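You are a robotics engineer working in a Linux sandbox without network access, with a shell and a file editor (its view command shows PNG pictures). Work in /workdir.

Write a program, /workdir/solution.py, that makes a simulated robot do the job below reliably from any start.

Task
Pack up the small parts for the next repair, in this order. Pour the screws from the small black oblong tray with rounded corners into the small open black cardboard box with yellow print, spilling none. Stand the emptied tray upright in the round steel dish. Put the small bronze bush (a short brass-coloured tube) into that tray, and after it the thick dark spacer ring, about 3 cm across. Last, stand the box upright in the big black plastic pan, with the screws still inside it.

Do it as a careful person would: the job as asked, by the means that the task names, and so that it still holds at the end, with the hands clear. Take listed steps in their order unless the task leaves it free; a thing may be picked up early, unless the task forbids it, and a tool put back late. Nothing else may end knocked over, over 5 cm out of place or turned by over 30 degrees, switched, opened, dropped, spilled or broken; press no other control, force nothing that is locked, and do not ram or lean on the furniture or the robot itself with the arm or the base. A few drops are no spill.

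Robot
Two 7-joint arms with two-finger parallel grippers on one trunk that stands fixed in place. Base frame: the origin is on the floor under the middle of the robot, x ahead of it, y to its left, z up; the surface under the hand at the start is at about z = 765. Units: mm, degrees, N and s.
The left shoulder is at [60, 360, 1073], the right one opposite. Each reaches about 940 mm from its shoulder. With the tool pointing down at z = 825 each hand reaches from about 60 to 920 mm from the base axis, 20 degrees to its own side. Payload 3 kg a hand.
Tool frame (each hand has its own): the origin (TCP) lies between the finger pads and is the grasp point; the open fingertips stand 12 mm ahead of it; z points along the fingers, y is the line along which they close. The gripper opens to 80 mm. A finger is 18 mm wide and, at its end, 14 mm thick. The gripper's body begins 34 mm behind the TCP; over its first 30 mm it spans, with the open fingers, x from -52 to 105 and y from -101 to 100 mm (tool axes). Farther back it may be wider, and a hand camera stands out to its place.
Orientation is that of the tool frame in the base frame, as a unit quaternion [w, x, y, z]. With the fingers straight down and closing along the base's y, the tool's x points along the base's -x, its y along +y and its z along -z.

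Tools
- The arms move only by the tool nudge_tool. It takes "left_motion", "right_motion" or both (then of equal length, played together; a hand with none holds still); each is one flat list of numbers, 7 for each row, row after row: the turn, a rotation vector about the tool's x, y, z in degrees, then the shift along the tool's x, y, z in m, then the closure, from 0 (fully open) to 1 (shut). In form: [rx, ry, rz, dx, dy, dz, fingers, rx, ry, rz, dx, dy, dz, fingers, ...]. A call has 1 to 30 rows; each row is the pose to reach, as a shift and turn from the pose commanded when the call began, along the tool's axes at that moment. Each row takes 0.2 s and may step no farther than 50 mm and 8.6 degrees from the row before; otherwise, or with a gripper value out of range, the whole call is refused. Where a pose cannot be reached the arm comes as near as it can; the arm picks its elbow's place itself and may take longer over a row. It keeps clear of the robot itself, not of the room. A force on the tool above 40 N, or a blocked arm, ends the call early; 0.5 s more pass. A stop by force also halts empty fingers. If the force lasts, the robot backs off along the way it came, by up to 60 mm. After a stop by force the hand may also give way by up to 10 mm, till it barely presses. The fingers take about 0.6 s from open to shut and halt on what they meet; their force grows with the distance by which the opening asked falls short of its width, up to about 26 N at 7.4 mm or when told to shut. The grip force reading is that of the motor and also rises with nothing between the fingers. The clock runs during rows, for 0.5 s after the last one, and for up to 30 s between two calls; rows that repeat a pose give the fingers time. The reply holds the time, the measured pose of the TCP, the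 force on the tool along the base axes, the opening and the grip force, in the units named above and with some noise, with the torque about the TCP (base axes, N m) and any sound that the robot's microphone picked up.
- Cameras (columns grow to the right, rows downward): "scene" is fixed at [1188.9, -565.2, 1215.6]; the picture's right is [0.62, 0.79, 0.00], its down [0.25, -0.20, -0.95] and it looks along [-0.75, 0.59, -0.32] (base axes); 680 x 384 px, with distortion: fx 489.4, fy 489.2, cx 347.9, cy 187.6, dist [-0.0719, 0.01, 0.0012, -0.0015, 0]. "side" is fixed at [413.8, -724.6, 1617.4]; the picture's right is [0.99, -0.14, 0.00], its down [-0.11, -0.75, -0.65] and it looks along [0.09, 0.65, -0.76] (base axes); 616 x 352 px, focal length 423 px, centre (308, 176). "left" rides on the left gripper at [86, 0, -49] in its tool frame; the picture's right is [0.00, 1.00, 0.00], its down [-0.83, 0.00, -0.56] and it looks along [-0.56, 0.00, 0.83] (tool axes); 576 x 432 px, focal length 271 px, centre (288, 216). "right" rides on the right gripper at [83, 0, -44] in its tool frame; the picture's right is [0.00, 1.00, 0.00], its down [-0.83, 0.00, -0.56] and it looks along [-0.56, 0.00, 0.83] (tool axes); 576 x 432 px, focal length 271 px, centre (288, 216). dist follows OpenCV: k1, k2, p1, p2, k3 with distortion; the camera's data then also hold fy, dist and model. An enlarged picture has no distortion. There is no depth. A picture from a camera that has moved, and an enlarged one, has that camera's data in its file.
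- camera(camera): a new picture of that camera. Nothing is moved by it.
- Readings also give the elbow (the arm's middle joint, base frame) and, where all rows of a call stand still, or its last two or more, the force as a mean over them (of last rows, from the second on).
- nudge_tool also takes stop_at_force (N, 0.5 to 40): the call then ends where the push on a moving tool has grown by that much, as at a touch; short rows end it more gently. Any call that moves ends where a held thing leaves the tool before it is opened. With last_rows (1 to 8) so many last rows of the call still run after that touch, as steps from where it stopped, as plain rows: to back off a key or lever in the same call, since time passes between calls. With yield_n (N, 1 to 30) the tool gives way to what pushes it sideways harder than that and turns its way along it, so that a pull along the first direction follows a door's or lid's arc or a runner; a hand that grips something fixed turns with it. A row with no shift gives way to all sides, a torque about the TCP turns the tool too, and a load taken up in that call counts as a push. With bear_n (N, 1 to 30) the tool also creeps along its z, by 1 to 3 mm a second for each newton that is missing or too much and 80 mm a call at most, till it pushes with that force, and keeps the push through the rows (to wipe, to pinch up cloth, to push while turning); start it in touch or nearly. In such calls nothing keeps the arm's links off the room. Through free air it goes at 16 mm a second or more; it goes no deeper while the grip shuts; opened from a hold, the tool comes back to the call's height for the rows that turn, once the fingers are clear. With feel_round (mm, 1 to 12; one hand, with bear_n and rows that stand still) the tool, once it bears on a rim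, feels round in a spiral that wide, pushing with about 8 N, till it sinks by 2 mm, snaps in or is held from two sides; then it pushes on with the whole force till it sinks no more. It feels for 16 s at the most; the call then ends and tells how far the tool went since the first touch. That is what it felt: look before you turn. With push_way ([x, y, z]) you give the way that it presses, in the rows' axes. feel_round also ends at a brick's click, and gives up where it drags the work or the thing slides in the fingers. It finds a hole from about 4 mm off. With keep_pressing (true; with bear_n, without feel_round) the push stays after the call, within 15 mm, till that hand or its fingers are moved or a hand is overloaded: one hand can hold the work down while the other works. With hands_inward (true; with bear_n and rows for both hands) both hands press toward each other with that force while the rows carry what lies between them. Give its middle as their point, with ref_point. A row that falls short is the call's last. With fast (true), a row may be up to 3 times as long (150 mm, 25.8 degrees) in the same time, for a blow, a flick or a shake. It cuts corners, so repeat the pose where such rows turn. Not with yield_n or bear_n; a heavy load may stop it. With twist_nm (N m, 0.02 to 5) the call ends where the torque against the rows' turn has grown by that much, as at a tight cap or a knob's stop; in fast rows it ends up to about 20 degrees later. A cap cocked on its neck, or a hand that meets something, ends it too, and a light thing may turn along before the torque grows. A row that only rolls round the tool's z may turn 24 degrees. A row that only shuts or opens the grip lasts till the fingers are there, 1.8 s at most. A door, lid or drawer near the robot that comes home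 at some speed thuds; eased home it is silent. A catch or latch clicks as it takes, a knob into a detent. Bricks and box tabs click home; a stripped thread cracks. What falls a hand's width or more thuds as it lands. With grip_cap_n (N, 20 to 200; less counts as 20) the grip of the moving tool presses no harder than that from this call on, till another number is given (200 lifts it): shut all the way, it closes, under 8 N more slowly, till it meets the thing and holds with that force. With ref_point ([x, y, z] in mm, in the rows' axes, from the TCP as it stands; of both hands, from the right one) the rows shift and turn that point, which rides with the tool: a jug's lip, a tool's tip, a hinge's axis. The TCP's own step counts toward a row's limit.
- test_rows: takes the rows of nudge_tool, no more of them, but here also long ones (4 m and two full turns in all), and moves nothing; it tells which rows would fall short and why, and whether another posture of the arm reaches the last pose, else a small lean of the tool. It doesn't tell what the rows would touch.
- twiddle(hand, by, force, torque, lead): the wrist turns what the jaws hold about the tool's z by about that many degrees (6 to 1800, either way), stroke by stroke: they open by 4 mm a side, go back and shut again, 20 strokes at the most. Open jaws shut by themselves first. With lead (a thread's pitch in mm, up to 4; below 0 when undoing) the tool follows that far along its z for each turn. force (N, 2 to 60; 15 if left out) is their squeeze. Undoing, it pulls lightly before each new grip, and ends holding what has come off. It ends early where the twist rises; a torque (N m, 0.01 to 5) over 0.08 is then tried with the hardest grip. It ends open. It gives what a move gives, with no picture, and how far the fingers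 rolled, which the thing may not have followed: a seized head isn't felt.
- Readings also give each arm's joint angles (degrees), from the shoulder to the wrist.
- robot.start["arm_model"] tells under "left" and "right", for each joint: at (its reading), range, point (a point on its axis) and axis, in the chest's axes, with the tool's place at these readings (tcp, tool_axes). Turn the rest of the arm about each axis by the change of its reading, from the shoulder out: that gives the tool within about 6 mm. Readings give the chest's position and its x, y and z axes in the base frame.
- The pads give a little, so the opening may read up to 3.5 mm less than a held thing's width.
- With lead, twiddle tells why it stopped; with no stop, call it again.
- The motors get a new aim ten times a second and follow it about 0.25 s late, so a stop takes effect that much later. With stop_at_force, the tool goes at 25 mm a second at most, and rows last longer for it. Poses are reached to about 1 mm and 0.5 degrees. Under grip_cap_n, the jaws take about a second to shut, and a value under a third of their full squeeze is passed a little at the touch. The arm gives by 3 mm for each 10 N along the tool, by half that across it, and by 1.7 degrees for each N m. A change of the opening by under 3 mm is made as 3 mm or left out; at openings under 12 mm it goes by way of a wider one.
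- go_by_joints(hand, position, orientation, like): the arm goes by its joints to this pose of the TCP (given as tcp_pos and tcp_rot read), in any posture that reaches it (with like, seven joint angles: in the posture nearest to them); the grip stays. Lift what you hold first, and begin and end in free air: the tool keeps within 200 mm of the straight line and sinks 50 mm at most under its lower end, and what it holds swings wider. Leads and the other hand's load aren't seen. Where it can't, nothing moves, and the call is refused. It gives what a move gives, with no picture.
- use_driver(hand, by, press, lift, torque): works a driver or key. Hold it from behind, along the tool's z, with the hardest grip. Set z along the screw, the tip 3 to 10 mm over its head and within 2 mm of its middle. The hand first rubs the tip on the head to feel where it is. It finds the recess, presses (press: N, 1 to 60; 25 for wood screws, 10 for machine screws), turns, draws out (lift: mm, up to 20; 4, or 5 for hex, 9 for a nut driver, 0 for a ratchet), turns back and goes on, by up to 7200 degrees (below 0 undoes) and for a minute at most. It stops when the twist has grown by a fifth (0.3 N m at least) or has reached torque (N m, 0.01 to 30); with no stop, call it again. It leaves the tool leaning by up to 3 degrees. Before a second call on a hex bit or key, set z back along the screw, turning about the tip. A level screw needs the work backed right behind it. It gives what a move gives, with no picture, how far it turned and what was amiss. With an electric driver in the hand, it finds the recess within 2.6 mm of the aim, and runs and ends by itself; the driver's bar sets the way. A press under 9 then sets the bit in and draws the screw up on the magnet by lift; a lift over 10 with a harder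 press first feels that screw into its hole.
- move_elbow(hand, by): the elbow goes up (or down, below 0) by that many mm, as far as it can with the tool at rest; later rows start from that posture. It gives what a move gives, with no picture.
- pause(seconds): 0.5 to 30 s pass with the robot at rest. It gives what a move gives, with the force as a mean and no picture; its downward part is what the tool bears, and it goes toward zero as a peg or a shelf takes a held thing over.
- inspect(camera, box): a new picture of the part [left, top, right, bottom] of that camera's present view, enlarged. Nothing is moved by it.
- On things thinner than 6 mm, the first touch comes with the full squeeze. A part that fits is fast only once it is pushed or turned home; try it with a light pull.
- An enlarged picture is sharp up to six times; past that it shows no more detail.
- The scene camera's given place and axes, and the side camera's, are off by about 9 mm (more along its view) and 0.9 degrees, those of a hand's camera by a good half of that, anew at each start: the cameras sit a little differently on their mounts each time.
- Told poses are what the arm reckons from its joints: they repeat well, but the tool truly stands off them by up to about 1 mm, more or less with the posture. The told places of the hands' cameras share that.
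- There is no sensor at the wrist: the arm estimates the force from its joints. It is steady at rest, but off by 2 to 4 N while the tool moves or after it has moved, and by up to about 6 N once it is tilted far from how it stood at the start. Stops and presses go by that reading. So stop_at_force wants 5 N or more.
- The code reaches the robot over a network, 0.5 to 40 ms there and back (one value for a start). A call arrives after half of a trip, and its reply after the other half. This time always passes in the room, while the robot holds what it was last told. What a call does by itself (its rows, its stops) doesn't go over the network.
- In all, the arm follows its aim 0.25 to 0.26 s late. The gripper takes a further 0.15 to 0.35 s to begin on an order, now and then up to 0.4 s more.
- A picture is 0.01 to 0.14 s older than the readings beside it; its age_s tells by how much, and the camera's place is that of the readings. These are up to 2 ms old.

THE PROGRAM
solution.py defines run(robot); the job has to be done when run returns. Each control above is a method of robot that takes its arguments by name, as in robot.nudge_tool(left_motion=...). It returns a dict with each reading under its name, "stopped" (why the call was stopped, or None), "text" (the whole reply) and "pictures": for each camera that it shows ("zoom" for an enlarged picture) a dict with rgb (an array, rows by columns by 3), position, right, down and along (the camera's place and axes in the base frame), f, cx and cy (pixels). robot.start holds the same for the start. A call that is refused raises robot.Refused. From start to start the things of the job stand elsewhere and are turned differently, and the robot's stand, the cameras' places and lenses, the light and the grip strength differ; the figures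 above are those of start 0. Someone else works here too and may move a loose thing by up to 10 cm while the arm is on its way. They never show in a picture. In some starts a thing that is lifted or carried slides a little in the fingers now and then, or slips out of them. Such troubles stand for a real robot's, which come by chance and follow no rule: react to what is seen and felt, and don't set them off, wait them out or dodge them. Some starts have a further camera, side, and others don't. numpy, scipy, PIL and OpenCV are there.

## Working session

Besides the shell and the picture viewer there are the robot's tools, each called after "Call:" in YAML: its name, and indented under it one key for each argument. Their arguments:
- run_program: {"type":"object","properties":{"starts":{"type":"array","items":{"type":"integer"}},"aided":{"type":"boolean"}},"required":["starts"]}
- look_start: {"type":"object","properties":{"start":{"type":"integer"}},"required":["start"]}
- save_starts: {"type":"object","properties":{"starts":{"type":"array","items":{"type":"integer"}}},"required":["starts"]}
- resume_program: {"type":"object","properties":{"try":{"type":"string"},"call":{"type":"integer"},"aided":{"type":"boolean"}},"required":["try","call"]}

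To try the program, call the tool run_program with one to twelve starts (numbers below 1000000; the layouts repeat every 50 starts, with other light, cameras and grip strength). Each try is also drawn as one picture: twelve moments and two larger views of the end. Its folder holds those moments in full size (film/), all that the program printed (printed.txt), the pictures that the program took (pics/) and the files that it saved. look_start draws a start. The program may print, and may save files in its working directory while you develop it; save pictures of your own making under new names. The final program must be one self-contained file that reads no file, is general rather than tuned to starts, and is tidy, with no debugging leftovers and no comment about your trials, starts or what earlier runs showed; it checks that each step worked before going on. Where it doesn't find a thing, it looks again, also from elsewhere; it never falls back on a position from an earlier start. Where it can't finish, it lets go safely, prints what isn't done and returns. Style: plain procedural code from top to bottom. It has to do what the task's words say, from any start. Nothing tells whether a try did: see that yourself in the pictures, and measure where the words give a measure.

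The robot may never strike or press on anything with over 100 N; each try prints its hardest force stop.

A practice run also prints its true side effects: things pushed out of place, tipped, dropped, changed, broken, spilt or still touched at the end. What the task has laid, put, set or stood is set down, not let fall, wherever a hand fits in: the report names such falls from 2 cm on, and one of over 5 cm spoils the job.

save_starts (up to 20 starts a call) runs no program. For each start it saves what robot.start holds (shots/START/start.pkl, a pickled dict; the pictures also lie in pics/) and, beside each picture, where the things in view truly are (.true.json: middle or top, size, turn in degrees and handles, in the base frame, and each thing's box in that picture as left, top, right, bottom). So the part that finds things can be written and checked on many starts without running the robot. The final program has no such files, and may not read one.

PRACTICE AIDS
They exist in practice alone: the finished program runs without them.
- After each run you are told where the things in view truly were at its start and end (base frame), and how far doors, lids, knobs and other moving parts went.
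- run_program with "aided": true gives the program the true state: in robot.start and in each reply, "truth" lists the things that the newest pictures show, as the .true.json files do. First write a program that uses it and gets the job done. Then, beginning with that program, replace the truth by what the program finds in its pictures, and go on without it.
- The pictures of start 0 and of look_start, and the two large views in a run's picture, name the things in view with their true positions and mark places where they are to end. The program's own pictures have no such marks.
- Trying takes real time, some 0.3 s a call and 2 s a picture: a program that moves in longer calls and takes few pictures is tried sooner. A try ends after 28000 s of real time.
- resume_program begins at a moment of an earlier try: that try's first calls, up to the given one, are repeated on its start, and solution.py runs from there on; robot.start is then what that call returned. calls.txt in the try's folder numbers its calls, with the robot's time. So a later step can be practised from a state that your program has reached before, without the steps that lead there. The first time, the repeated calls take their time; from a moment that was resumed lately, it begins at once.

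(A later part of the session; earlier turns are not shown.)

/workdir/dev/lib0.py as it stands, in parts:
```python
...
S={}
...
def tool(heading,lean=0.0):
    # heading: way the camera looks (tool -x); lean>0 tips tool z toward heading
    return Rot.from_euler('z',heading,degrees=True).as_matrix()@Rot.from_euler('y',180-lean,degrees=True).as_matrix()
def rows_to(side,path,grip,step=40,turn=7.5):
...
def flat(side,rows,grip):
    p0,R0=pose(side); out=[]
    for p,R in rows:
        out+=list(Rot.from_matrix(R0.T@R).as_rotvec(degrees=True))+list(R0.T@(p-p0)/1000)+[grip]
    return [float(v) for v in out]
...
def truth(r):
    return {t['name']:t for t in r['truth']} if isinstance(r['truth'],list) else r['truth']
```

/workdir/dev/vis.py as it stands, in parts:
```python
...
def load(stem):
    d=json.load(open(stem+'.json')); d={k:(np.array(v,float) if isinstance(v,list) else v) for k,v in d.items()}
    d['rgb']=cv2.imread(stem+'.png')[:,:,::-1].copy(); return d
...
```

View /tmp/a.png

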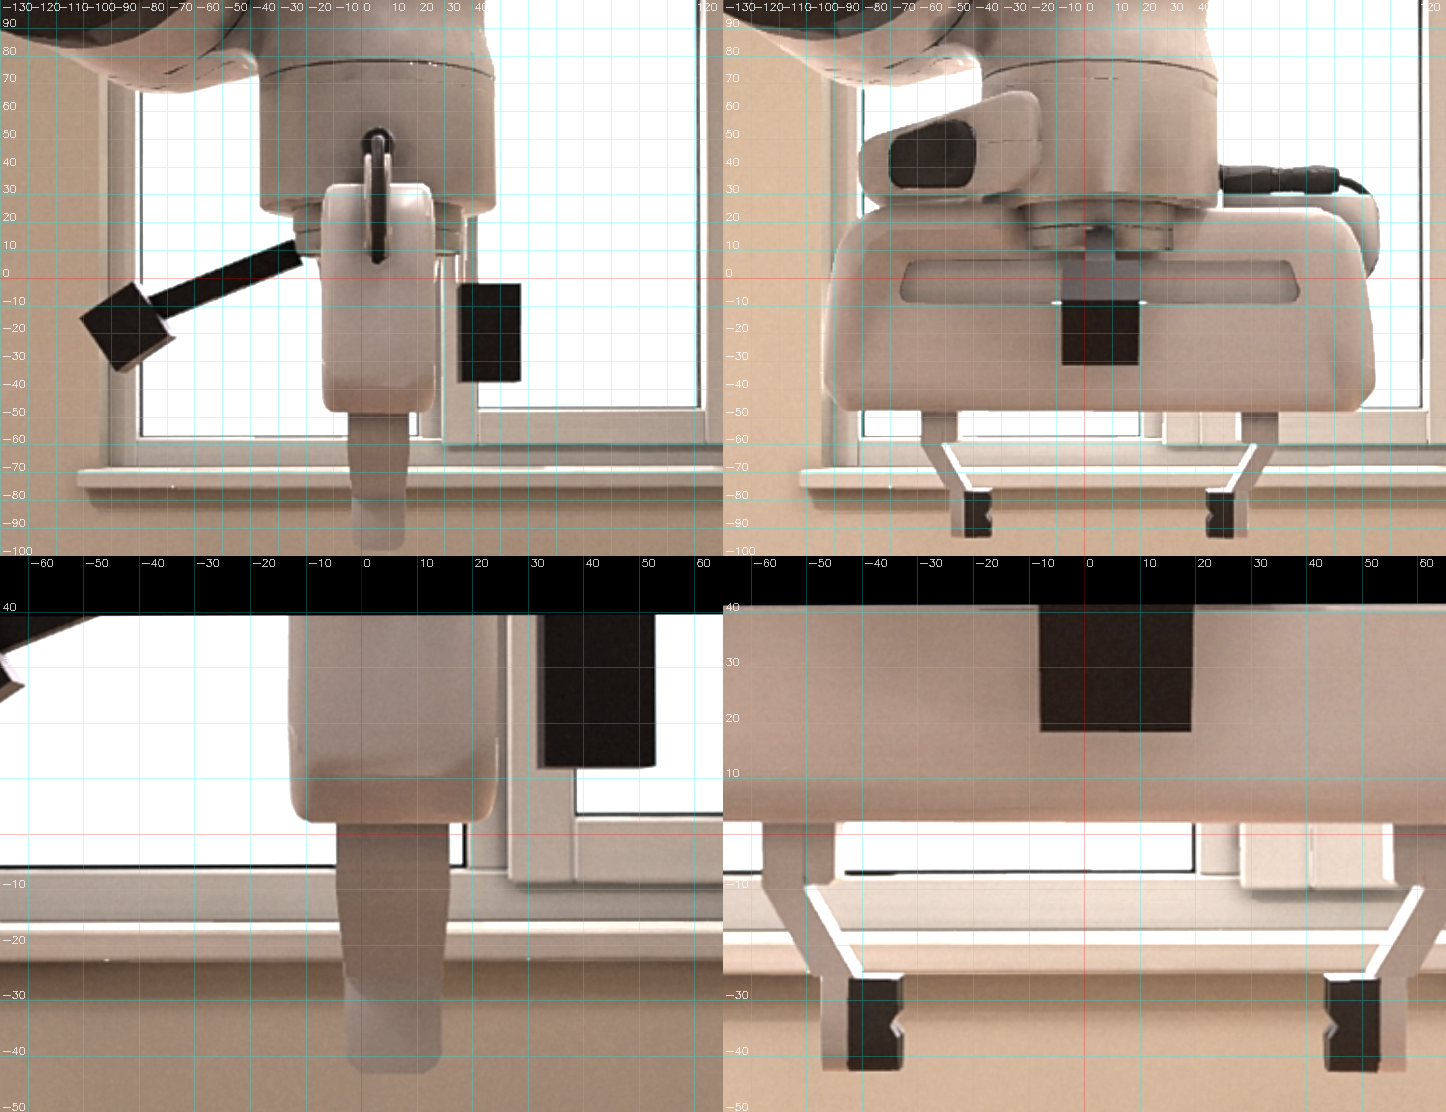

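```bash
cd /workdir; cat >> dev/lib0.py <<'E'
def rot(v):
    return cv2.Rodrigues(np.asarray(v,float))[0]
def rotvec(R):
    return Rot.from_matrix(R).as_rotvec()
def frames(side,q):
    m=S['model'][side]; R=np.eye(3); t=np.array(S['chest'],float); ax=[];pt=[];Ts=[]
    for a,p,d in zip(m['axis'],m['point'],np.radians(np.array(q)-m['at'])):
        ax.append(R@a); pt.append(R@p+t); D=rot(ax[-1]*d)
        R=D@R; t=D@(t-pt[-1])+pt[-1]; Ts.append((R,t))
    return np.array(ax),np.array(pt),R@m['tcp']+t,R@np.array(m['tool_axes']).T,Ts
def ik(side,q,p,R,iters=30):
    lim=np.array(S['model'][side]['range']); q=np.array(q,float)
    for _ in range(iters):
        ax,pt,p0,R0,_T=frames(side,q)
        e=np.r_[(p-p0)/300,rotvec(R@R0.T)]
        if np.abs(e).max()<1e-3: return q,True
        J=np.r_[np.cross(ax,p0-pt).T/300,ax.T]
        dq=np.degrees(J.T@np.linalg.solve(J@J.T+1e-3*np.eye(6),e))
        q=np.clip(q+dq/max(1,np.abs(dq).max()/15),lim[:,0],lim[:,1])
    return q,False
def init(robot):
    S['robot']=robot; S['last']=robot.start; S['model']=robot.start['arm_model']; S['chest']=robot.start['chest position']
def joints(side): return np.array(S['last'][side+'_joint angles'])
def call(name,**kw):
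    r=getattr(S['robot'],name)(**kw)
    if 'left_tcp_pos' in r: S['last']=r
    return r
def shot(side,c=None,half=48):
    r=call('camera',camera=side); P=r['pictures'][side]
    if c is not None:
        d=np.array(c)-P['position']; u=P['cx']+P['f']*d@P['right']/(d@P['along']); v=P['cy']+P['f']*d@P['down']/(d@P['along'])
        u=np.clip(u,half,2*P['cx']-half-1); v=np.clip(v,half*.75,2*P['cy']-half*.75-1)
        call('inspect',camera=side,box=[int(u-half),int(v-half*.75),int(u+half),int(v+half*.75)])
    return r
def path(side,pts,grip=0,step=40,turn=7.5,**kw):
    rows=rows_to(side,pts,grip,step,turn)
    for i in range(0,len(rows),30):
        r=call('nudge_tool',**{side+'_motion':flat(side,rows[i:i+30],grip)},**kw)
        if r['stopped']: print('stopped',r['stopped']); break
    return r
def state(side,tag=''):
    r=S['last']; print(tag,r['clock'],r[side+'_tcp_pos'],'F',r[side+'_force'],'open',r[side+'_opening'],r[side+'_finger_force'],'q',r[side+'_joint angles'])
E
python3 - <<'E'
import sys; sys.path.insert(0,'dev')
from lib0 import *
d=pickle.load(open('shots/0/start.pkl','rb'))
S['model']=d['arm_model']; S['chest']=d['chest position']
print(frames('left',[49.9, 26.1, -28.1, 114.6, 85.7, 11.6, 99.6])[2:4])
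print(frames('right',[-5.6, -28.1, 13.2, 144.9, 7.2, 63.0, 3.1])[2:4])
a=np.array([np.cos(np.radians(-28)),np.sin(np.radians(-28)),0]); w=np.array([-a[1],a[0],0])
for c in ([900,-26],[900,24],[850,-76],[900,74],[850,124]):
  for lean in (15,20,25,30,33,36,40,45):
    p=np.array([*c,793])-36*a+21*w
    q,ok=ik('left',[20,40,0,60,0,40,-180],p,tool(152,-lean),200)
    if ok: print(c,lean,q.round(0),frames('left',q)[1][[3,4]].round(0).tolist())
E
python3 - <<'E'
import json,glob
for s in range(0,60):
    n=max(sum(t['name']=='screw' for t in json.load(open(f))['things']) for f in glob.glob(f'/workdir/shots/{s}/pics/*.true.json')); print(n,end=' ')
E
```

```text
(array([699.67481231, 149.66194106, 950.7808136 ]), array([[ 0.67571198, -0.46776068,  0.56974873],
       [-0.35504488, -0.88384843, -0.30455783],
       [ 0.64603158,  0.00350701, -0.76330266]]))
(array([ 449.08592822, -299.62794938, 1078.9152773 ]), array([[-0.99997291,  0.00576679, -0.00472124],
       [ 0.0057493 ,  0.99997705,  0.0037211 ],
       [ 0.0047425 ,  0.00369446, -0.99998212]]))
[900, -26] 36 [  21.   83.    5.   38.   -0.   24. -188.] [[360.0, 237.0, 1031.0], [703.0, 89.0, 909.0]]
[900, -26] 40 [  21.   81.    6.   43.   -0.   16. -188.] [[362.0, 238.0, 1041.0], [696.0, 92.0, 896.0]]
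[900, -26] 45 [  20.   81.    7.   46.   -1.    8. -189.] [[363.0, 240.0, 1043.0], [688.0, 94.0, 878.0]]
[900, 24] 25 [  18.   80.    4.   37.    1.   38. -190.] [[367.0, 253.0, 1046.0], [724.0, 123.0, 944.0]]
[900, 24] 30 [  17.   76.    5.   48.    1.   27. -191.] [[370.0, 256.0, 1072.0], [712.0, 128.0, 929.0]]
[900, 24] 33 [  17.   74.    6.   52.    1.   21. -192.] [[370.0, 258.0, 1078.0], [706.0, 130.0, 920.0]]
[900, 24] 36 [  16.   74.    7.   54.    1.   16. -193.] [[371.0, 260.0, 1082.0], [700.0, 131.0, 910.0]]
[900, 24] 40 [  15.   74.    9.   57.    1.   10. -194.] [[372.0, 263.0, 1083.0], [693.0, 133.0, 897.0]]
[900, 24] 45 [  13.   75.   12.   59.    0.    3. -196.] [[374.0, 268.0, 1079.0], [684.0, 135.0, 880.0]]
[850, -76] 25 [  27.   76.    2.   45.   -2.   34. -180.] [[351.0, 211.0, 1069.0], [680.0, 38.0, 943.0]]
[850, -76] 30 [  27.   73.    2.   53.   -2.   24. -180.] [[351.0, 212.0, 1085.0], [670.0, 44.0, 928.0]]
[850, -76] 33 [  27.   72.    1.   56.   -2.   19. -180.] [[351.0, 212.0, 1090.0], [664.0, 47.0, 919.0]]
[850, -76] 36 [  27.   72.    1.   58.   -2.   14. -180.] [[351.0, 212.0, 1092.0], [658.0, 51.0, 909.0]]
[850, -76] 40 [  27.   72.    1.   60.   -2.    8. -180.] [[351.0, 212.0, 1093.0], [651.0, 54.0, 895.0]]
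[850, -76] 45 [  27.   73.    1.   62.   -2.    0. -180.] [[351.0, 212.0, 1089.0], [644.0, 58.0, 877.0]]
[900, 74] 20 [  15.   76.    4.   43.    1.   42. -194.] [[374.0, 271.0, 1071.0], [735.0, 162.0, 958.0]]
[900, 74] 25 [  14.   72.    5.   53.    2.   31. -195.] [[375.0, 275.0, 1093.0], [722.0, 166.0, 945.0]]
[900, 74] 30 [  13.   70.    7.   58.    3.   22. -197.] [[375.0, 279.0, 1103.0], [710.0, 170.0, 930.0]]
[900, 74] 33 [  12.   70.    8.   61.    3.   18. -198.] [[376.0, 282.0, 1106.0], [704.0, 171.0, 921.0]]
[900, 74] 36 [  11.   70.   10.   63.    3.   13. -199.] [[376.0, 286.0, 1107.0], [698.0, 173.0, 912.0]]
[900, 74] 40 [   9.   70.   12.   65.    2.    7. -201.] [[378.0, 292.0, 1106.0], [690.0, 174.0, 899.0]]
[900, 74] 45 [   7.   71.   16.   67.    1.   -0. -203.] [[380.0, 300.0, 1100.0], [682.0, 174.0, 882.0]]
[850, 124] 15 [  12.   59.    3.   72.    2.   34. -196.] [[366.0, 290.0, 1163.0], [697.0, 201.0, 971.0]]
[850, 124] 20 [  11.   58.    5.   77.    3.   26. -198.] [[365.0, 296.0, 1171.0], [683.0, 206.0, 959.0]]
[850, 124] 25 [   9.   57.    7.   81.    4.   18. -200.] [[365.0, 301.0, 1175.0], [671.0, 209.0, 946.0]]
[850, 124] 30 [   7.   57.    9.   84.    5.   10. -203.] [[366.0, 309.0, 1175.0], [659.0, 211.0, 932.0]]
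[850, 124] 33 [   6.   58.   11.   85.    6.    6. -205.] [[367.0, 314.0, 1174.0], [652.0, 212.0, 923.0]]
[850, 124] 36 [   3.   58.   14.   87.    5.    2. -205.] [[369.0, 322.0, 1171.0], [646.0, 213.0, 914.0]]
[850, 124] 40 [   1.   60.   18.   88.    3.   -4. -207.] [[372.0, 332.0, 1165.0], [639.0, 215.0, 901.0]]
[850, 124] 45 [  -3.   62.   22.   89.    1.  -10. -209.] [[376.0, 346.0, 1154.0], [631.0, 216.0, 885.0]]
2 2 3 1 1 2 1 2 0 3 0 1 2 4 0 2 1 2 1 0 2 0 0 3 0 3 2 0 4 2 0 3 2 3 1 2 0 0 2 2 0 2 2 3 0 2 0 1 3 1 0 2 4 4 1 2 3 3 1 1 
```

```bash
cd /workdir; cat dev/lib0.py > solution.py; cat >> solution.py <<'E'
MOUNT=np.array([86,0,-49.])
def view(side,c,h,l,target=None,half=None):
    R=tool(h,l); p=np.array(c)-R@MOUNT
    path(side,[(p,R),(p,R)])
    r=shot(side,target,half or 48); T.update(truth(r)); return r
T={}
def run(robot):
    init(robot); T.update(truth(robot.start))
    path('right',[([400,-420,1120],tool(0,-30))])
    view('left',[380,330,1190],0,-30)
    view('left',[560,330,1150],-70,-15)
    view('left',[640,100,1120],50,-20)
    view('left',[660,150,1080],-20,0)
    path('left',[([400,420,1120],tool(0,-30))])
    view('right',[380,-330,1190],0,-30)
    view('right',[560,-330,1150],70,-15)
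    view('right',[640,-50,1120],-40,-20)
    view('right',[400,-80,1120],20,-20)
    for n,side,half,H in (('drain pan','right',None,200),('box of wood screws','right',150,110),('bronze bush','right',60,70),('steel parts dish','left',None,130),('spacer ring','left',70,70)):
        if n=='steel parts dish': path('right',[([400,-420,1120],tool(0,-30))])
        if n=='bronze bush' and T[n]['centre'][1]>100: continue
        c=np.array(T[n]['centre']); R=tool(20 if side=='right' else -20,0)
        p=c+[0,0,H]; path(side,[(np.r_[p[:2],1000],R),(p,R),(p,R)]); r=shot(side,c if half else None,half or 48); print(n,truth(r).get(n))
    c=np.array(T['screw tray']['centre']); a=np.array([.883,-.469,0])
    path('left',[([500,250,1050],tool(-28,0))])
    view('left',c-190*a+[0,0,220],-28,0,c,90)
    pickle.dump(T,open('T.pkl','wb'))
E
```

```text
(no output)
```

Call:
run_program:
  starts: [1,2,3,4,5,6,7,8,9,10,11,12]
  aided: true

```text
start 1: the program ran to its end; ended at 52 s after 36 calls; force stops 0; side effects: none; picture: runs/006_start1/film.png
truly, at the start (base frame, mm): screw tray middle [900.0, 74.0, 776.0], turned -28.0 degrees; box of wood screws middle [415.0, -93.0, 786.0], turned -37.0 degrees; screw middle [875.0, 92.0, 772.0], turned 76.0 degrees; screw middle [908.0, 80.0, 772.0], turned 146.0 degrees; steel parts dish middle [330.0, 154.0, 781.0], turned 33.0 degrees; bronze bush middle [269.0, -29.0, 769.0], turned 63.0 degrees; spacer ring middle [378.0, 474.0, 766.0], turned -35.0 degrees; drain pan middle [461.0, -406.0, 789.0], turned -45.0 degrees; compressor shaft middle [626.0, 304.0, 878.0], turned to -0.0 degrees (shut 0.0, open 360.0); screwdriver middle [720.0, -101.0, 778.0], turned 17.0 degrees; compressor middle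 [630.0, 311.0, 820.0], turned -90.0 degrees; long nose pliers handle middle [732.0, -128.0, 770.0], turned to 0.0 degrees (shut 0.0, open 32.0); long nose pliers middle [745.0, -141.0, 770.0], turned 14.0 degrees; deep socket middle [692.0, 5.0, 773.0], turned -129.0 degrees; extension bar middle [664.0, 44.0, 770.0], turned -164.0 degrees; club hammer middle [719.0, -194.0, 780.0], turned 6.0 degrees
truly, at the end (base frame, mm): screw tray middle [900.0, 74.0, 776.0], turned -28.0 degrees; box of wood screws middle [415.0, -93.0, 786.0], turned -37.0 degrees; screw middle [875.0, 92.0, 772.0], turned 76.0 degrees; screw middle [888.0, 72.0, 772.0], turned -4.0 degrees; screw middle [908.0, 80.0, 772.0], turned 146.0 degrees; screw middle [924.0, 59.0, 772.0], turned 46.0 degrees; steel parts dish middle [330.0, 154.0, 781.0], turned 33.0 degrees; bronze bush middle [269.0, -29.0, 769.0], turned 63.0 degrees; spacer ring middle [378.0, 474.0, 766.0], turned -35.0 degrees; drain pan middle [461.0, -406.0, 789.0], turned -45.0 degrees; puller left jaw middle [815.0, 58.0, 773.0], turned to -0.0 degrees (shut -8.0, open 30.0); short socket middle [765.0, 211.0, 776.0], turned 5.0 degrees; circlip middle [802.0, 203.0, 766.0], turned -150.0 degrees; thrust washer middle [738.0, 52.0, 766.0], turned -90.0 degrees; puller screw middle [854.0, 13.0, 774.0], turned to -0.0 degrees (shut 0.0, open 360.0); bearing puller middle [858.0, 13.0, 774.0], turned 179.0 degrees
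truly, parts that move: compressor shaft turns from 0 (shut) to 360 (open) degrees: -0 at the start, -0 to -0 on the way, -0 at the end; long nose pliers handle turns from 0 (shut) to 32 (open) degrees: 0 at the start, 0 to 0 on the way, 0 at the end; puller left jaw turns from -8 (shut) to 30 (open) degrees: -0 at the start, -0 to -0 on the way, -0 at the end; puller tip slides from -50 (shut) to 20 (open) mm: -0 at the start, -0 to -0 on the way, -0 at the end; puller screw turns from 0 (shut) to 360 (open) degrees: -0 at the start, -0 to -0 on the way, -0 at the end
drain pan {'name': 'drain pan', 'centre': [461.0, -406.0, 789.0], 'size': [220.0, 160.0, 58.0], 'yaw': -45.0, 'tilt': 0, 'foot_top_z': [760.0, 818.0]}
box of wood screws {'name': 'box of wood screws', 'centre': [415.0, -93.0, 786.0], 'size': [112.0, 72.0, 52.0], 'yaw': -37.0, 'tilt': 0, 'foot_top_z': [760.0, 812.0]}
bronze bush {'name': 'bronze bush', 'centre': [269.0, -29.0, 769.0], 'size': [18.0, 18.0, 18.0], 'yaw': 63.0, 'tilt': 0, 'foot_top_z': [760.0, 778.0]}
steel parts dish {'name': 'steel parts dish', 'centre': [330.0, 154.0, 781.0], 'size': [150.0, 146.0, 42.0], 'yaw': 33.0, 'tilt': 0, 'foot_top_z': [760.0, 802.0]}
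spacer ring {'name': 'spacer ring', 'centre': [378.0, 474.0, 766.0], 'size': [34.0, 34.0, 12.0], 'yaw': -35.0, 'tilt': 0, 'foot_top_z': [760.0, 772.0]}

start 2: the program ran to its end; ended at 48 s after 36 calls; force stops 0; side effects: none; picture: runs/006_start2/film.png
truly, at the start (base frame, mm): screw tray middle [850.0, 74.0, 776.0], turned -28.0 degrees; box of wood screws middle [251.0, -52.0, 786.0], turned 7.0 degrees; screw middle [838.0, 72.0, 772.0], turned -4.0 degrees; screw middle [858.0, 80.0, 772.0], turned 146.0 degrees; screw middle [874.0, 59.0, 772.0], turned 46.0 degrees; steel parts dish middle [374.0, 113.0, 781.0], turned -179.0 degrees; bronze bush middle [391.0, -184.0, 769.0], turned -46.0 degrees; spacer ring middle [248.0, 114.0, 766.0], turned -70.0 degrees; drain pan middle [320.0, -346.0, 789.0], turned -153.0 degrees; compressor shaft middle [576.0, 304.0, 878.0], turned to -0.0 degrees (shut 0.0, open 360.0); compressor middle [580.0, 311.0, 820.0], turned -90.0 degrees; socket wrench middle [534.0, 200.0, 768.0], turned 4.0 degrees; hook pick middle [597.0, 169.0, 769.0], turned -32.0 degrees; wire scrap middle [545.0, 84.0, 766.0], turned -82.0 degrees; cold chisel middle [629.0, 233.0, 770.0], turned 1.0 degrees; 8 mm spanner middle [661.0, 174.0, 767.0], turned 147.0 degrees
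truly, at the end (base frame, mm): screw tray middle [850.0, 74.0, 776.0], turned -28.0 degrees; box of wood screws middle [251.0, -52.0, 786.0], turned 7.0 degrees; screw middle [825.0, 92.0, 772.0], turned 76.0 degrees; screw middle [838.0, 72.0, 772.0], turned -4.0 degrees; screw middle [858.0, 80.0, 772.0], turned 146.0 degrees; screw middle [874.0, 59.0, 772.0], turned 46.0 degrees; steel parts dish middle [374.0, 113.0, 781.0], turned -179.0 degrees; bronze bush middle [391.0, -184.0, 769.0], turned -46.0 degrees; spacer ring middle [248.0, 114.0, 766.0], turned -70.0 degrees; drain pan middle [320.0, -346.0, 789.0], turned -153.0 degrees; puller left jaw middle [765.0, 58.0, 773.0], turned to -0.0 degrees (shut -8.0, open 30.0); short socket middle [715.0, 211.0, 776.0], turned 5.0 degrees; circlip middle [752.0, 203.0, 766.0], turned -150.0 degrees; thrust washer middle [688.0, 52.0, 766.0], turned -90.0 degrees; puller screw middle [804.0, 13.0, 774.0], turned to -0.0 degrees (shut 0.0, open 360.0); bearing puller middle [808.0, 13.0, 774.0], turned 179.0 degrees
truly, parts that move: compressor shaft turns from 0 (shut) to 360 (open) degrees: -0 at the start, -0 to -0 on the way, -0 at the end; puller left jaw turns from -8 (shut) to 30 (open) degrees: -0 at the start, -0 to -0 on the way, -0 at the end; puller tip slides from -50 (shut) to 20 (open) mm: -0 at the start, -0 to -0 on the way, -0 at the end; long nose pliers handle turns from 0 (shut) to 32 (open) degrees: 0 at the start, 0 to 0 on the way, 0 at the end; puller right jaw turns from -8 (shut) to 30 (open) degrees: -0 at the start, -0 to -0 on the way, -0 at the end; puller screw turns from 0 (shut) to 360 (open) degrees: -0 at the start, -0 to -0 on the way, -0 at the end
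drain pan {'name': 'drain pan', 'centre': [320.0, -346.0, 789.0], 'size': [220.0, 160.0, 58.0], 'yaw': -153.0, 'tilt': 0, 'foot_top_z': [760.0, 818.0]}
box of wood screws {'name': 'box of wood screws', 'centre': [251.0, -52.0, 786.0], 'size': [112.0, 72.0, 52.0], 'yaw': 7.0, 'tilt': 0, 'foot_top_z': [760.0, 812.0]}
bronze bush {'name': 'bronze bush', 'centre': [391.0, -184.0, 769.0], 'size': [18.0, 18.0, 18.0], 'yaw': -46.0, 'tilt': 0, 'foot_top_z': [760.0, 778.0]}
steel parts dish {'name': 'steel parts dish', 'centre': [374.0, 113.0, 781.0], 'size': [150.0, 146.0, 42.0], 'yaw': -179.0, 'tilt': 0, 'foot_top_z': [760.0, 802.0]}
spacer ring {'name': 'spacer ring', 'centre': [248.0, 114.0, 766.0], 'size': [34.0, 34.0, 12.0], 'yaw': -70.0, 'tilt': 0, 'foot_top_z': [760.0, 772.0]}

start 3: the program ran to its end; ended at 48 s after 36 calls; force stops 0; side effects: none; picture: runs/006_start3/film.png
truly, at the start (base frame, mm): screw tray middle [900.0, -26.0, 776.0], turned -28.0 degrees; box of wood screws middle [496.0, -105.0, 786.0], turned -78.0 degrees; screw middle [924.0, -41.0, 772.0], turned 46.0 degrees; steel parts dish middle [345.0, 96.0, 781.0], turned 68.0 degrees; bronze bush middle [368.0, -121.0, 769.0], turned -65.0 degrees; spacer ring middle [404.0, 237.0, 766.0], turned 158.0 degrees; drain pan middle [326.0, -361.0, 789.0], turned 94.0 degrees; compressor shaft middle [626.0, 204.0, 878.0], turned to -0.0 degrees (shut 0.0, open 360.0); compressor middle [630.0, 211.0, 820.0], turned -90.0 degrees; socket wrench middle [584.0, 100.0, 768.0], turned 4.0 degrees; cold chisel middle [679.0, 134.0, 770.0], turned 1.0 degrees; hook pick middle [647.0, 69.0, 769.0], turned -32.0 degrees; 8 mm spanner middle [711.0, 74.0, 767.0], turned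 147.0 degrees; wire scrap middle [595.0, -16.0, 766.0], turned -82.0 degrees; screwdriver middle [720.0, -201.0, 778.0], turned 17.0 degrees; short socket middle [765.0, 111.0, 776.0], turned 5.0 degrees
truly, at the end (base frame, mm): screw tray middle [900.0, -26.0, 776.0], turned -28.0 degrees; box of wood screws middle [496.0, -105.0, 786.0], turned -78.0 degrees; screw middle [875.0, -8.0, 772.0], turned 76.0 degrees; screw middle [888.0, -28.0, 772.0], turned -4.0 degrees; screw middle [908.0, -20.0, 772.0], turned 146.0 degrees; screw middle [924.0, -41.0, 772.0], turned 46.0 degrees; steel parts dish middle [345.0, 96.0, 781.0], turned 68.0 degrees; bronze bush middle [368.0, -121.0, 769.0], turned -65.0 degrees; spacer ring middle [404.0, 237.0, 766.0], turned 158.0 degrees; drain pan middle [326.0, -361.0, 789.0], turned 94.0 degrees; puller left jaw middle [815.0, -41.0, 773.0], turned to -0.0 degrees (shut -8.0, open 30.0); short socket middle [765.0, 111.0, 776.0], turned 5.0 degrees; circlip middle [802.0, 103.0, 766.0], turned -150.0 degrees; 8 mm spanner middle [711.0, 74.0, 767.0], turned 147.0 degrees; thrust washer middle [738.0, -48.0, 766.0], turned -90.0 degrees; puller tip middle [753.0, -85.0, 774.0], slid to -0.0 (shut -50.0, open 20.0)
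truly, parts that move: compressor shaft turns from 0 (shut) to 360 (open) degrees: -0 at the start, -0 to -0 on the way, -0 at the end; long nose pliers handle turns from 0 (shut) to 32 (open) degrees: 0 at the start, 0 to 0 on the way, 0 at the end; puller tip slides from -50 (shut) to 20 (open) mm: -0 at the start, -0 to -0 on the way, -0 at the end; puller right jaw turns from -8 (shut) to 30 (open) degrees: -0 at the start, -0 to -0 on the way, -0 at the end; puller left jaw turns from -8 (shut) to 30 (open) degrees: -0 at the start, -0 to -0 on the way, -0 at the end; puller screw turns from 0 (shut) to 360 (open) degrees: -0 at the start, -0 to -0 on the way, -0 at the end
drain pan {'name': 'drain pan', 'centre': [326.0, -361.0, 789.0], 'size': [220.0, 160.0, 58.0], 'yaw': 94.0, 'tilt': 0, 'foot_top_z': [760.0, 818.0]}
box of wood screws {'name': 'box of wood screws', 'centre': [496.0, -105.0, 786.0], 'size': [112.0, 72.0, 52.0], 'yaw': -78.0, 'tilt': 0, 'foot_top_z': [760.0, 812.0]}
bronze bush {'name': 'bronze bush', 'centre': [368.0, -121.0, 769.0], 'size': [18.0, 18.0, 18.0], 'yaw': -65.0, 'tilt': 0, 'foot_top_z': [760.0, 778.0]}
steel parts dish {'name': 'steel parts dish', 'centre': [345.0, 96.0, 781.0], 'size': [150.0, 146.0, 42.0], 'yaw': 68.0, 'tilt': 0, 'foot_top_z': [760.0, 802.0]}
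spacer ring {'name': 'spacer ring', 'centre': [404.0, 237.0, 766.0], 'size': [34.0, 34.0, 12.0], 'yaw': 158.0, 'tilt': 0, 'foot_top_z': [760.0, 772.0]}

start 4: the program ran to its end; ended at 49 s after 36 calls; force stops 0; side effects: none; picture: runs/006_start4/film.png
truly, at the start (base frame, mm): screw tray middle [850.0, 24.0, 776.0], turned -28.0 degrees; box of wood screws middle [424.0, -97.0, 786.0], turned -180.0 degrees; screw middle [825.0, 42.0, 772.0], turned 76.0 degrees; steel parts dish middle [360.0, 100.0, 781.0], turned -90.0 degrees; bronze bush middle [332.0, -89.0, 769.0], turned -131.0 degrees; spacer ring middle [419.0, 410.0, 766.0], turned 136.0 degrees; drain pan middle [350.0, -407.0, 789.0], turned 14.0 degrees; compressor shaft middle [576.0, 254.0, 878.0], turned to -0.0 degrees (shut 0.0, open 360.0); screwdriver middle [670.0, -151.0, 778.0], turned 17.0 degrees; compressor middle [580.0, 261.0, 820.0], turned -90.0 degrees; long nose pliers middle [695.0, -191.0, 770.0], turned 14.0 degrees; club hammer middle [669.0, -244.0, 780.0], turned 6.0 degrees; long nose pliers handle middle [682.0, -178.0, 770.0], turned to 0.0 degrees (shut 0.0, open 32.0); cold chisel middle [629.0, 183.0, 770.0], turned 1.0 degrees; hook pick middle [597.0, 119.0, 769.0], turned -32.0 degrees; socket wrench middle [534.0, 150.0, 768.0], turned 4.0 degrees
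truly, at the end (base frame, mm): screw tray middle [850.0, 24.0, 776.0], turned -28.0 degrees; box of wood screws middle [424.0, -97.0, 786.0], turned -180.0 degrees; screw middle [825.0, 42.0, 772.0], turned 76.0 degrees; screw middle [838.0, 22.0, 772.0], turned -4.0 degrees; screw middle [858.0, 30.0, 772.0], turned 146.0 degrees; screw middle [874.0, 9.0, 772.0], turned 46.0 degrees; steel parts dish middle [360.0, 100.0, 781.0], turned -90.0 degrees; bronze bush middle [332.0, -89.0, 769.0], turned -131.0 degrees; spacer ring middle [419.0, 410.0, 766.0], turned 136.0 degrees; drain pan middle [350.0, -407.0, 789.0], turned 14.0 degrees; puller left jaw middle [765.0, 8.0, 773.0], turned to -0.0 degrees (shut -8.0, open 30.0); short socket middle [715.0, 161.0, 776.0], turned 5.0 degrees; circlip middle [752.0, 153.0, 766.0], turned -150.0 degrees; thrust washer middle [688.0, 2.0, 766.0], turned -90.0 degrees; puller screw middle [804.0, -37.0, 774.0], turned to -0.0 degrees (shut 0.0, open 360.0); bearing puller middle [808.0, -37.0, 774.0], turned 179.0 degrees
truly, parts that move: compressor shaft turns from 0 (shut) to 360 (open) degrees: -0 at the start, -0 to -0 on the way, -0 at the end; long nose pliers handle turns from 0 (shut) to 32 (open) degrees: 0 at the start, 0 to 0 on the way, 0 at the end; puller left jaw turns from -8 (shut) to 30 (open) degrees: -0 at the start, -0 to -0 on the way, -0 at the end; straight circlip pliers handle turns from 0 (shut) to 32 (open) degrees: 0 at the start, 0 to 0 on the way, 0 at the end; puller tip slides from -50 (shut) to 20 (open) mm: -0 at the start, -0 to -0 on the way, -0 at the end; puller right jaw turns from -8 (shut) to 30 (open) degrees: -0 at the start, -0 to -0 on the way, -0 at the end; puller screw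 turns from 0 (shut) to 360 (open) degrees: -0 at the start, -0 to -0 on the way, -0 at the end
drain pan {'name': 'drain pan', 'centre': [350.0, -407.0, 789.0], 'size': [220.0, 160.0, 58.0], 'yaw': 14.0, 'tilt': 0, 'foot_top_z': [760.0, 818.0]}
box of wood screws {'name': 'box of wood screws', 'centre': [424.0, -97.0, 786.0], 'size': [112.0, 72.0, 52.0], 'yaw': -180.0, 'tilt': 0, 'foot_top_z': [760.0, 812.0]}
bronze bush {'name': 'bronze bush', 'centre': [332.0, -89.0, 769.0], 'size': [18.0, 18.0, 18.0], 'yaw': -131.0, 'tilt': 0, 'foot_top_z': [760.0, 778.0]}
steel parts dish {'name': 'steel parts dish', 'centre': [360.0, 100.0, 781.0], 'size': [150.0, 146.0, 42.0], 'yaw': -90.0, 'tilt': 0, 'foot_top_z': [760.0, 802.0]}
spacer ring {'name': 'spacer ring', 'centre': [419.0, 410.0, 766.0], 'size': [34.0, 34.0, 12.0], 'yaw': 136.0, 'tilt': 0, 'foot_top_z': [760.0, 772.0]}

start 5: the program ran to its end; ended at 51 s after 36 calls; force stops 0; side effects: none; picture: runs/006_start5/film.png
truly, at the start (base frame, mm): screw tray middle [900.0, 74.0, 776.0], turned -28.0 degrees; box of wood screws middle [412.0, -12.0, 786.0], turned 88.0 degrees; screw middle [888.0, 72.0, 772.0], turned -4.0 degrees; screw middle [924.0, 59.0, 772.0], turned 46.0 degrees; steel parts dish middle [337.0, 204.0, 781.0], turned -177.0 degrees; bronze bush middle [401.0, -174.0, 769.0], turned -13.0 degrees; spacer ring middle [328.0, 333.0, 766.0], turned 161.0 degrees; drain pan middle [445.0, -390.0, 789.0], turned -150.0 degrees; compressor shaft middle [626.0, 304.0, 878.0], turned to -0.0 degrees (shut 0.0, open 360.0); compressor middle [630.0, 311.0, 820.0], turned -90.0 degrees; cold chisel middle [679.0, 233.0, 770.0], turned 1.0 degrees; socket wrench middle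 [584.0, 200.0, 768.0], turned 4.0 degrees; hook pick middle [647.0, 169.0, 769.0], turned -32.0 degrees; 8 mm spanner middle [711.0, 174.0, 767.0], turned 147.0 degrees; short socket middle [765.0, 211.0, 776.0], turned 5.0 degrees; clutch plate middle [794.0, 336.0, 775.0], turned -80.0 degrees
truly, at the end (base frame, mm): screw tray middle [900.0, 74.0, 776.0], turned -28.0 degrees; box of wood screws middle [412.0, -12.0, 786.0], turned 88.0 degrees; screw middle [875.0, 92.0, 772.0], turned 76.0 degrees; screw middle [888.0, 72.0, 772.0], turned -4.0 degrees; screw middle [908.0, 80.0, 772.0], turned 146.0 degrees; screw middle [924.0, 59.0, 772.0], turned 46.0 degrees; steel parts dish middle [337.0, 204.0, 781.0], turned -177.0 degrees; bronze bush middle [401.0, -174.0, 769.0], turned -13.0 degrees; spacer ring middle [328.0, 333.0, 766.0], turned 161.0 degrees; drain pan middle [445.0, -390.0, 789.0], turned -150.0 degrees; puller left jaw middle [815.0, 58.0, 773.0], turned to -0.0 degrees (shut -8.0, open 30.0); short socket middle [765.0, 211.0, 776.0], turned 5.0 degrees; circlip middle [802.0, 203.0, 766.0], turned -150.0 degrees; thrust washer middle [738.0, 52.0, 766.0], turned -90.0 degrees; puller screw middle [854.0, 13.0, 774.0], turned to -0.0 degrees (shut 0.0, open 360.0); bearing puller middle [858.0, 13.0, 774.0], turned 179.0 degrees
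truly, parts that move: compressor shaft turns from 0 (shut) to 360 (open) degrees: -0 at the start, -0 to -0 on the way, -0 at the end; puller left jaw turns from -8 (shut) to 30 (open) degrees: -0 at the start, -0 to -0 on the way, -0 at the end; long nose pliers handle turns from 0 (shut) to 32 (open) degrees: 0 at the start, 0 to 0 on the way, 0 at the end; puller tip slides from -50 (shut) to 20 (open) mm: -0 at the start, -0 to -0 on the way, -0 at the end; puller screw turns from 0 (shut) to 360 (open) degrees: -0 at the start, -0 to -0 on the way, -0 at the end
drain pan {'name': 'drain pan', 'centre': [445.0, -390.0, 789.0], 'size': [220.0, 160.0, 58.0], 'yaw': -150.0, 'tilt': 0, 'foot_top_z': [760.0, 818.0]}
box of wood screws {'name': 'box of wood screws', 'centre': [412.0, -12.0, 786.0], 'size': [112.0, 72.0, 52.0], 'yaw': 88.0, 'tilt': 0, 'foot_top_z': [760.0, 812.0]}
bronze bush {'name': 'bronze bush', 'centre': [401.0, -174.0, 769.0], 'size': [18.0, 18.0, 18.0], 'yaw': -13.0, 'tilt': 0, 'foot_top_z': [760.0, 778.0]}
steel parts dish {'name': 'steel parts dish', 'centre': [337.0, 204.0, 781.0], 'size': [150.0, 146.0, 42.0], 'yaw': -177.0, 'tilt': 0, 'foot_top_z': [760.0, 802.0]}
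spacer ring {'name': 'spacer ring', 'centre': [328.0, 333.0, 766.0], 'size': [34.0, 34.0, 12.0], 'yaw': 161.0, 'tilt': 0, 'foot_top_z': [760.0, 772.0]}

start 6: the program ran to its end; ended at 46 s after 33 calls; force stops 0; side effects: none; picture: runs/006_start6/film.png
truly, at the start (base frame, mm): screw tray middle [900.0, 74.0, 776.0], turned -28.0 degrees; box of wood screws middle [483.0, -30.0, 786.0], turned -16.0 degrees; screw middle [908.0, 80.0, 772.0], turned 146.0 degrees; steel parts dish middle [397.0, 129.0, 781.0], turned 11.0 degrees; bronze bush middle [400.0, 260.0, 769.0], turned 107.0 degrees; spacer ring middle [481.0, 334.0, 766.0], turned 90.0 degrees; drain pan middle [318.0, -234.0, 789.0], turned 93.0 degrees; compressor shaft middle [626.0, 304.0, 878.0], turned to -0.0 degrees (shut 0.0, open 360.0); compressor middle [630.0, 311.0, 820.0], turned -90.0 degrees; socket wrench middle [584.0, 200.0, 768.0], turned 4.0 degrees; screwdriver middle [720.0, -101.0, 778.0], turned 17.0 degrees; cold chisel middle [679.0, 233.0, 770.0], turned 1.0 degrees; hook pick middle [647.0, 169.0, 769.0], turned -32.0 degrees
truly, at the end (base frame, mm): screw tray middle [900.0, 74.0, 776.0], turned -28.0 degrees; box of wood screws middle [483.0, -30.0, 786.0], turned -16.0 degrees; screw middle [875.0, 92.0, 772.0], turned 76.0 degrees; screw middle [888.0, 72.0, 772.0], turned -4.0 degrees; screw middle [908.0, 80.0, 772.0], turned 146.0 degrees; screw middle [924.0, 59.0, 772.0], turned 46.0 degrees; steel parts dish middle [397.0, 129.0, 781.0], turned 11.0 degrees; bronze bush middle [400.0, 260.0, 769.0], turned 107.0 degrees; spacer ring middle [481.0, 334.0, 766.0], turned 90.0 degrees; drain pan middle [318.0, -234.0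, 789.0], turned 93.0 degrees; puller left jaw middle [815.0, 58.0, 773.0], turned to -0.0 degrees (shut -8.0, open 30.0); short socket middle [765.0, 211.0, 776.0], turned 5.0 degrees; circlip middle [802.0, 203.0, 766.0], turned -150.0 degrees; thrust washer middle [738.0, 52.0, 766.0], turned -90.0 degrees; puller screw middle [854.0, 13.0, 774.0], turned to -0.0 degrees (shut 0.0, open 360.0); bearing puller middle [858.0, 13.0, 774.0], turned 179.0 degrees
truly, parts that move: compressor shaft turns from 0 (shut) to 360 (open) degrees: -0 at the start, -0 to -0 on the way, -0 at the end; puller left jaw turns from -8 (shut) to 30 (open) degrees: -0 at the start, -0 to -0 on the way, -0 at the end; long nose pliers handle turns from 0 (shut) to 32 (open) degrees: 0 at the start, 0 to 0 on the way, 0 at the end; puller tip slides from -50 (shut) to 20 (open) mm: -0 at the start, -0 to -0 on the way, -0 at the end; puller screw turns from 0 (shut) to 360 (open) degrees: -0 at the start, -0 to -0 on the way, -0 at the end; straight circlip pliers handle turns from 0 (shut) to 32 (open) degrees: 0 at the start, 0 to 0 on the way, 0 at the end
drain pan {'name': 'drain pan', 'centre': [318.0, -234.0, 789.0], 'size': [220.0, 160.0, 58.0], 'yaw': 93.0, 'tilt': 0, 'foot_top_z': [760.0, 818.0]}
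box of wood screws {'name': 'box of wood screws', 'centre': [483.0, -30.0, 786.0], 'size': [112.0, 72.0, 52.0], 'yaw': -16.0, 'tilt': 0, 'foot_top_z': [760.0, 812.0]}
steel parts dish {'name': 'steel parts dish', 'centre': [397.0, 129.0, 781.0], 'size': [150.0, 146.0, 42.0], 'yaw': 11.0, 'tilt': 0, 'foot_top_z': [760.0, 802.0]}
spacer ring {'name': 'spacer ring', 'centre': [481.0, 334.0, 766.0], 'size': [34.0, 34.0, 12.0], 'yaw': 90.0, 'tilt': 0, 'foot_top_z': [760.0, 772.0]}

start 7: the program ran to its end; ended at 49 s after 36 calls; force stops 0; side effects: none; picture: runs/006_start7/film.png
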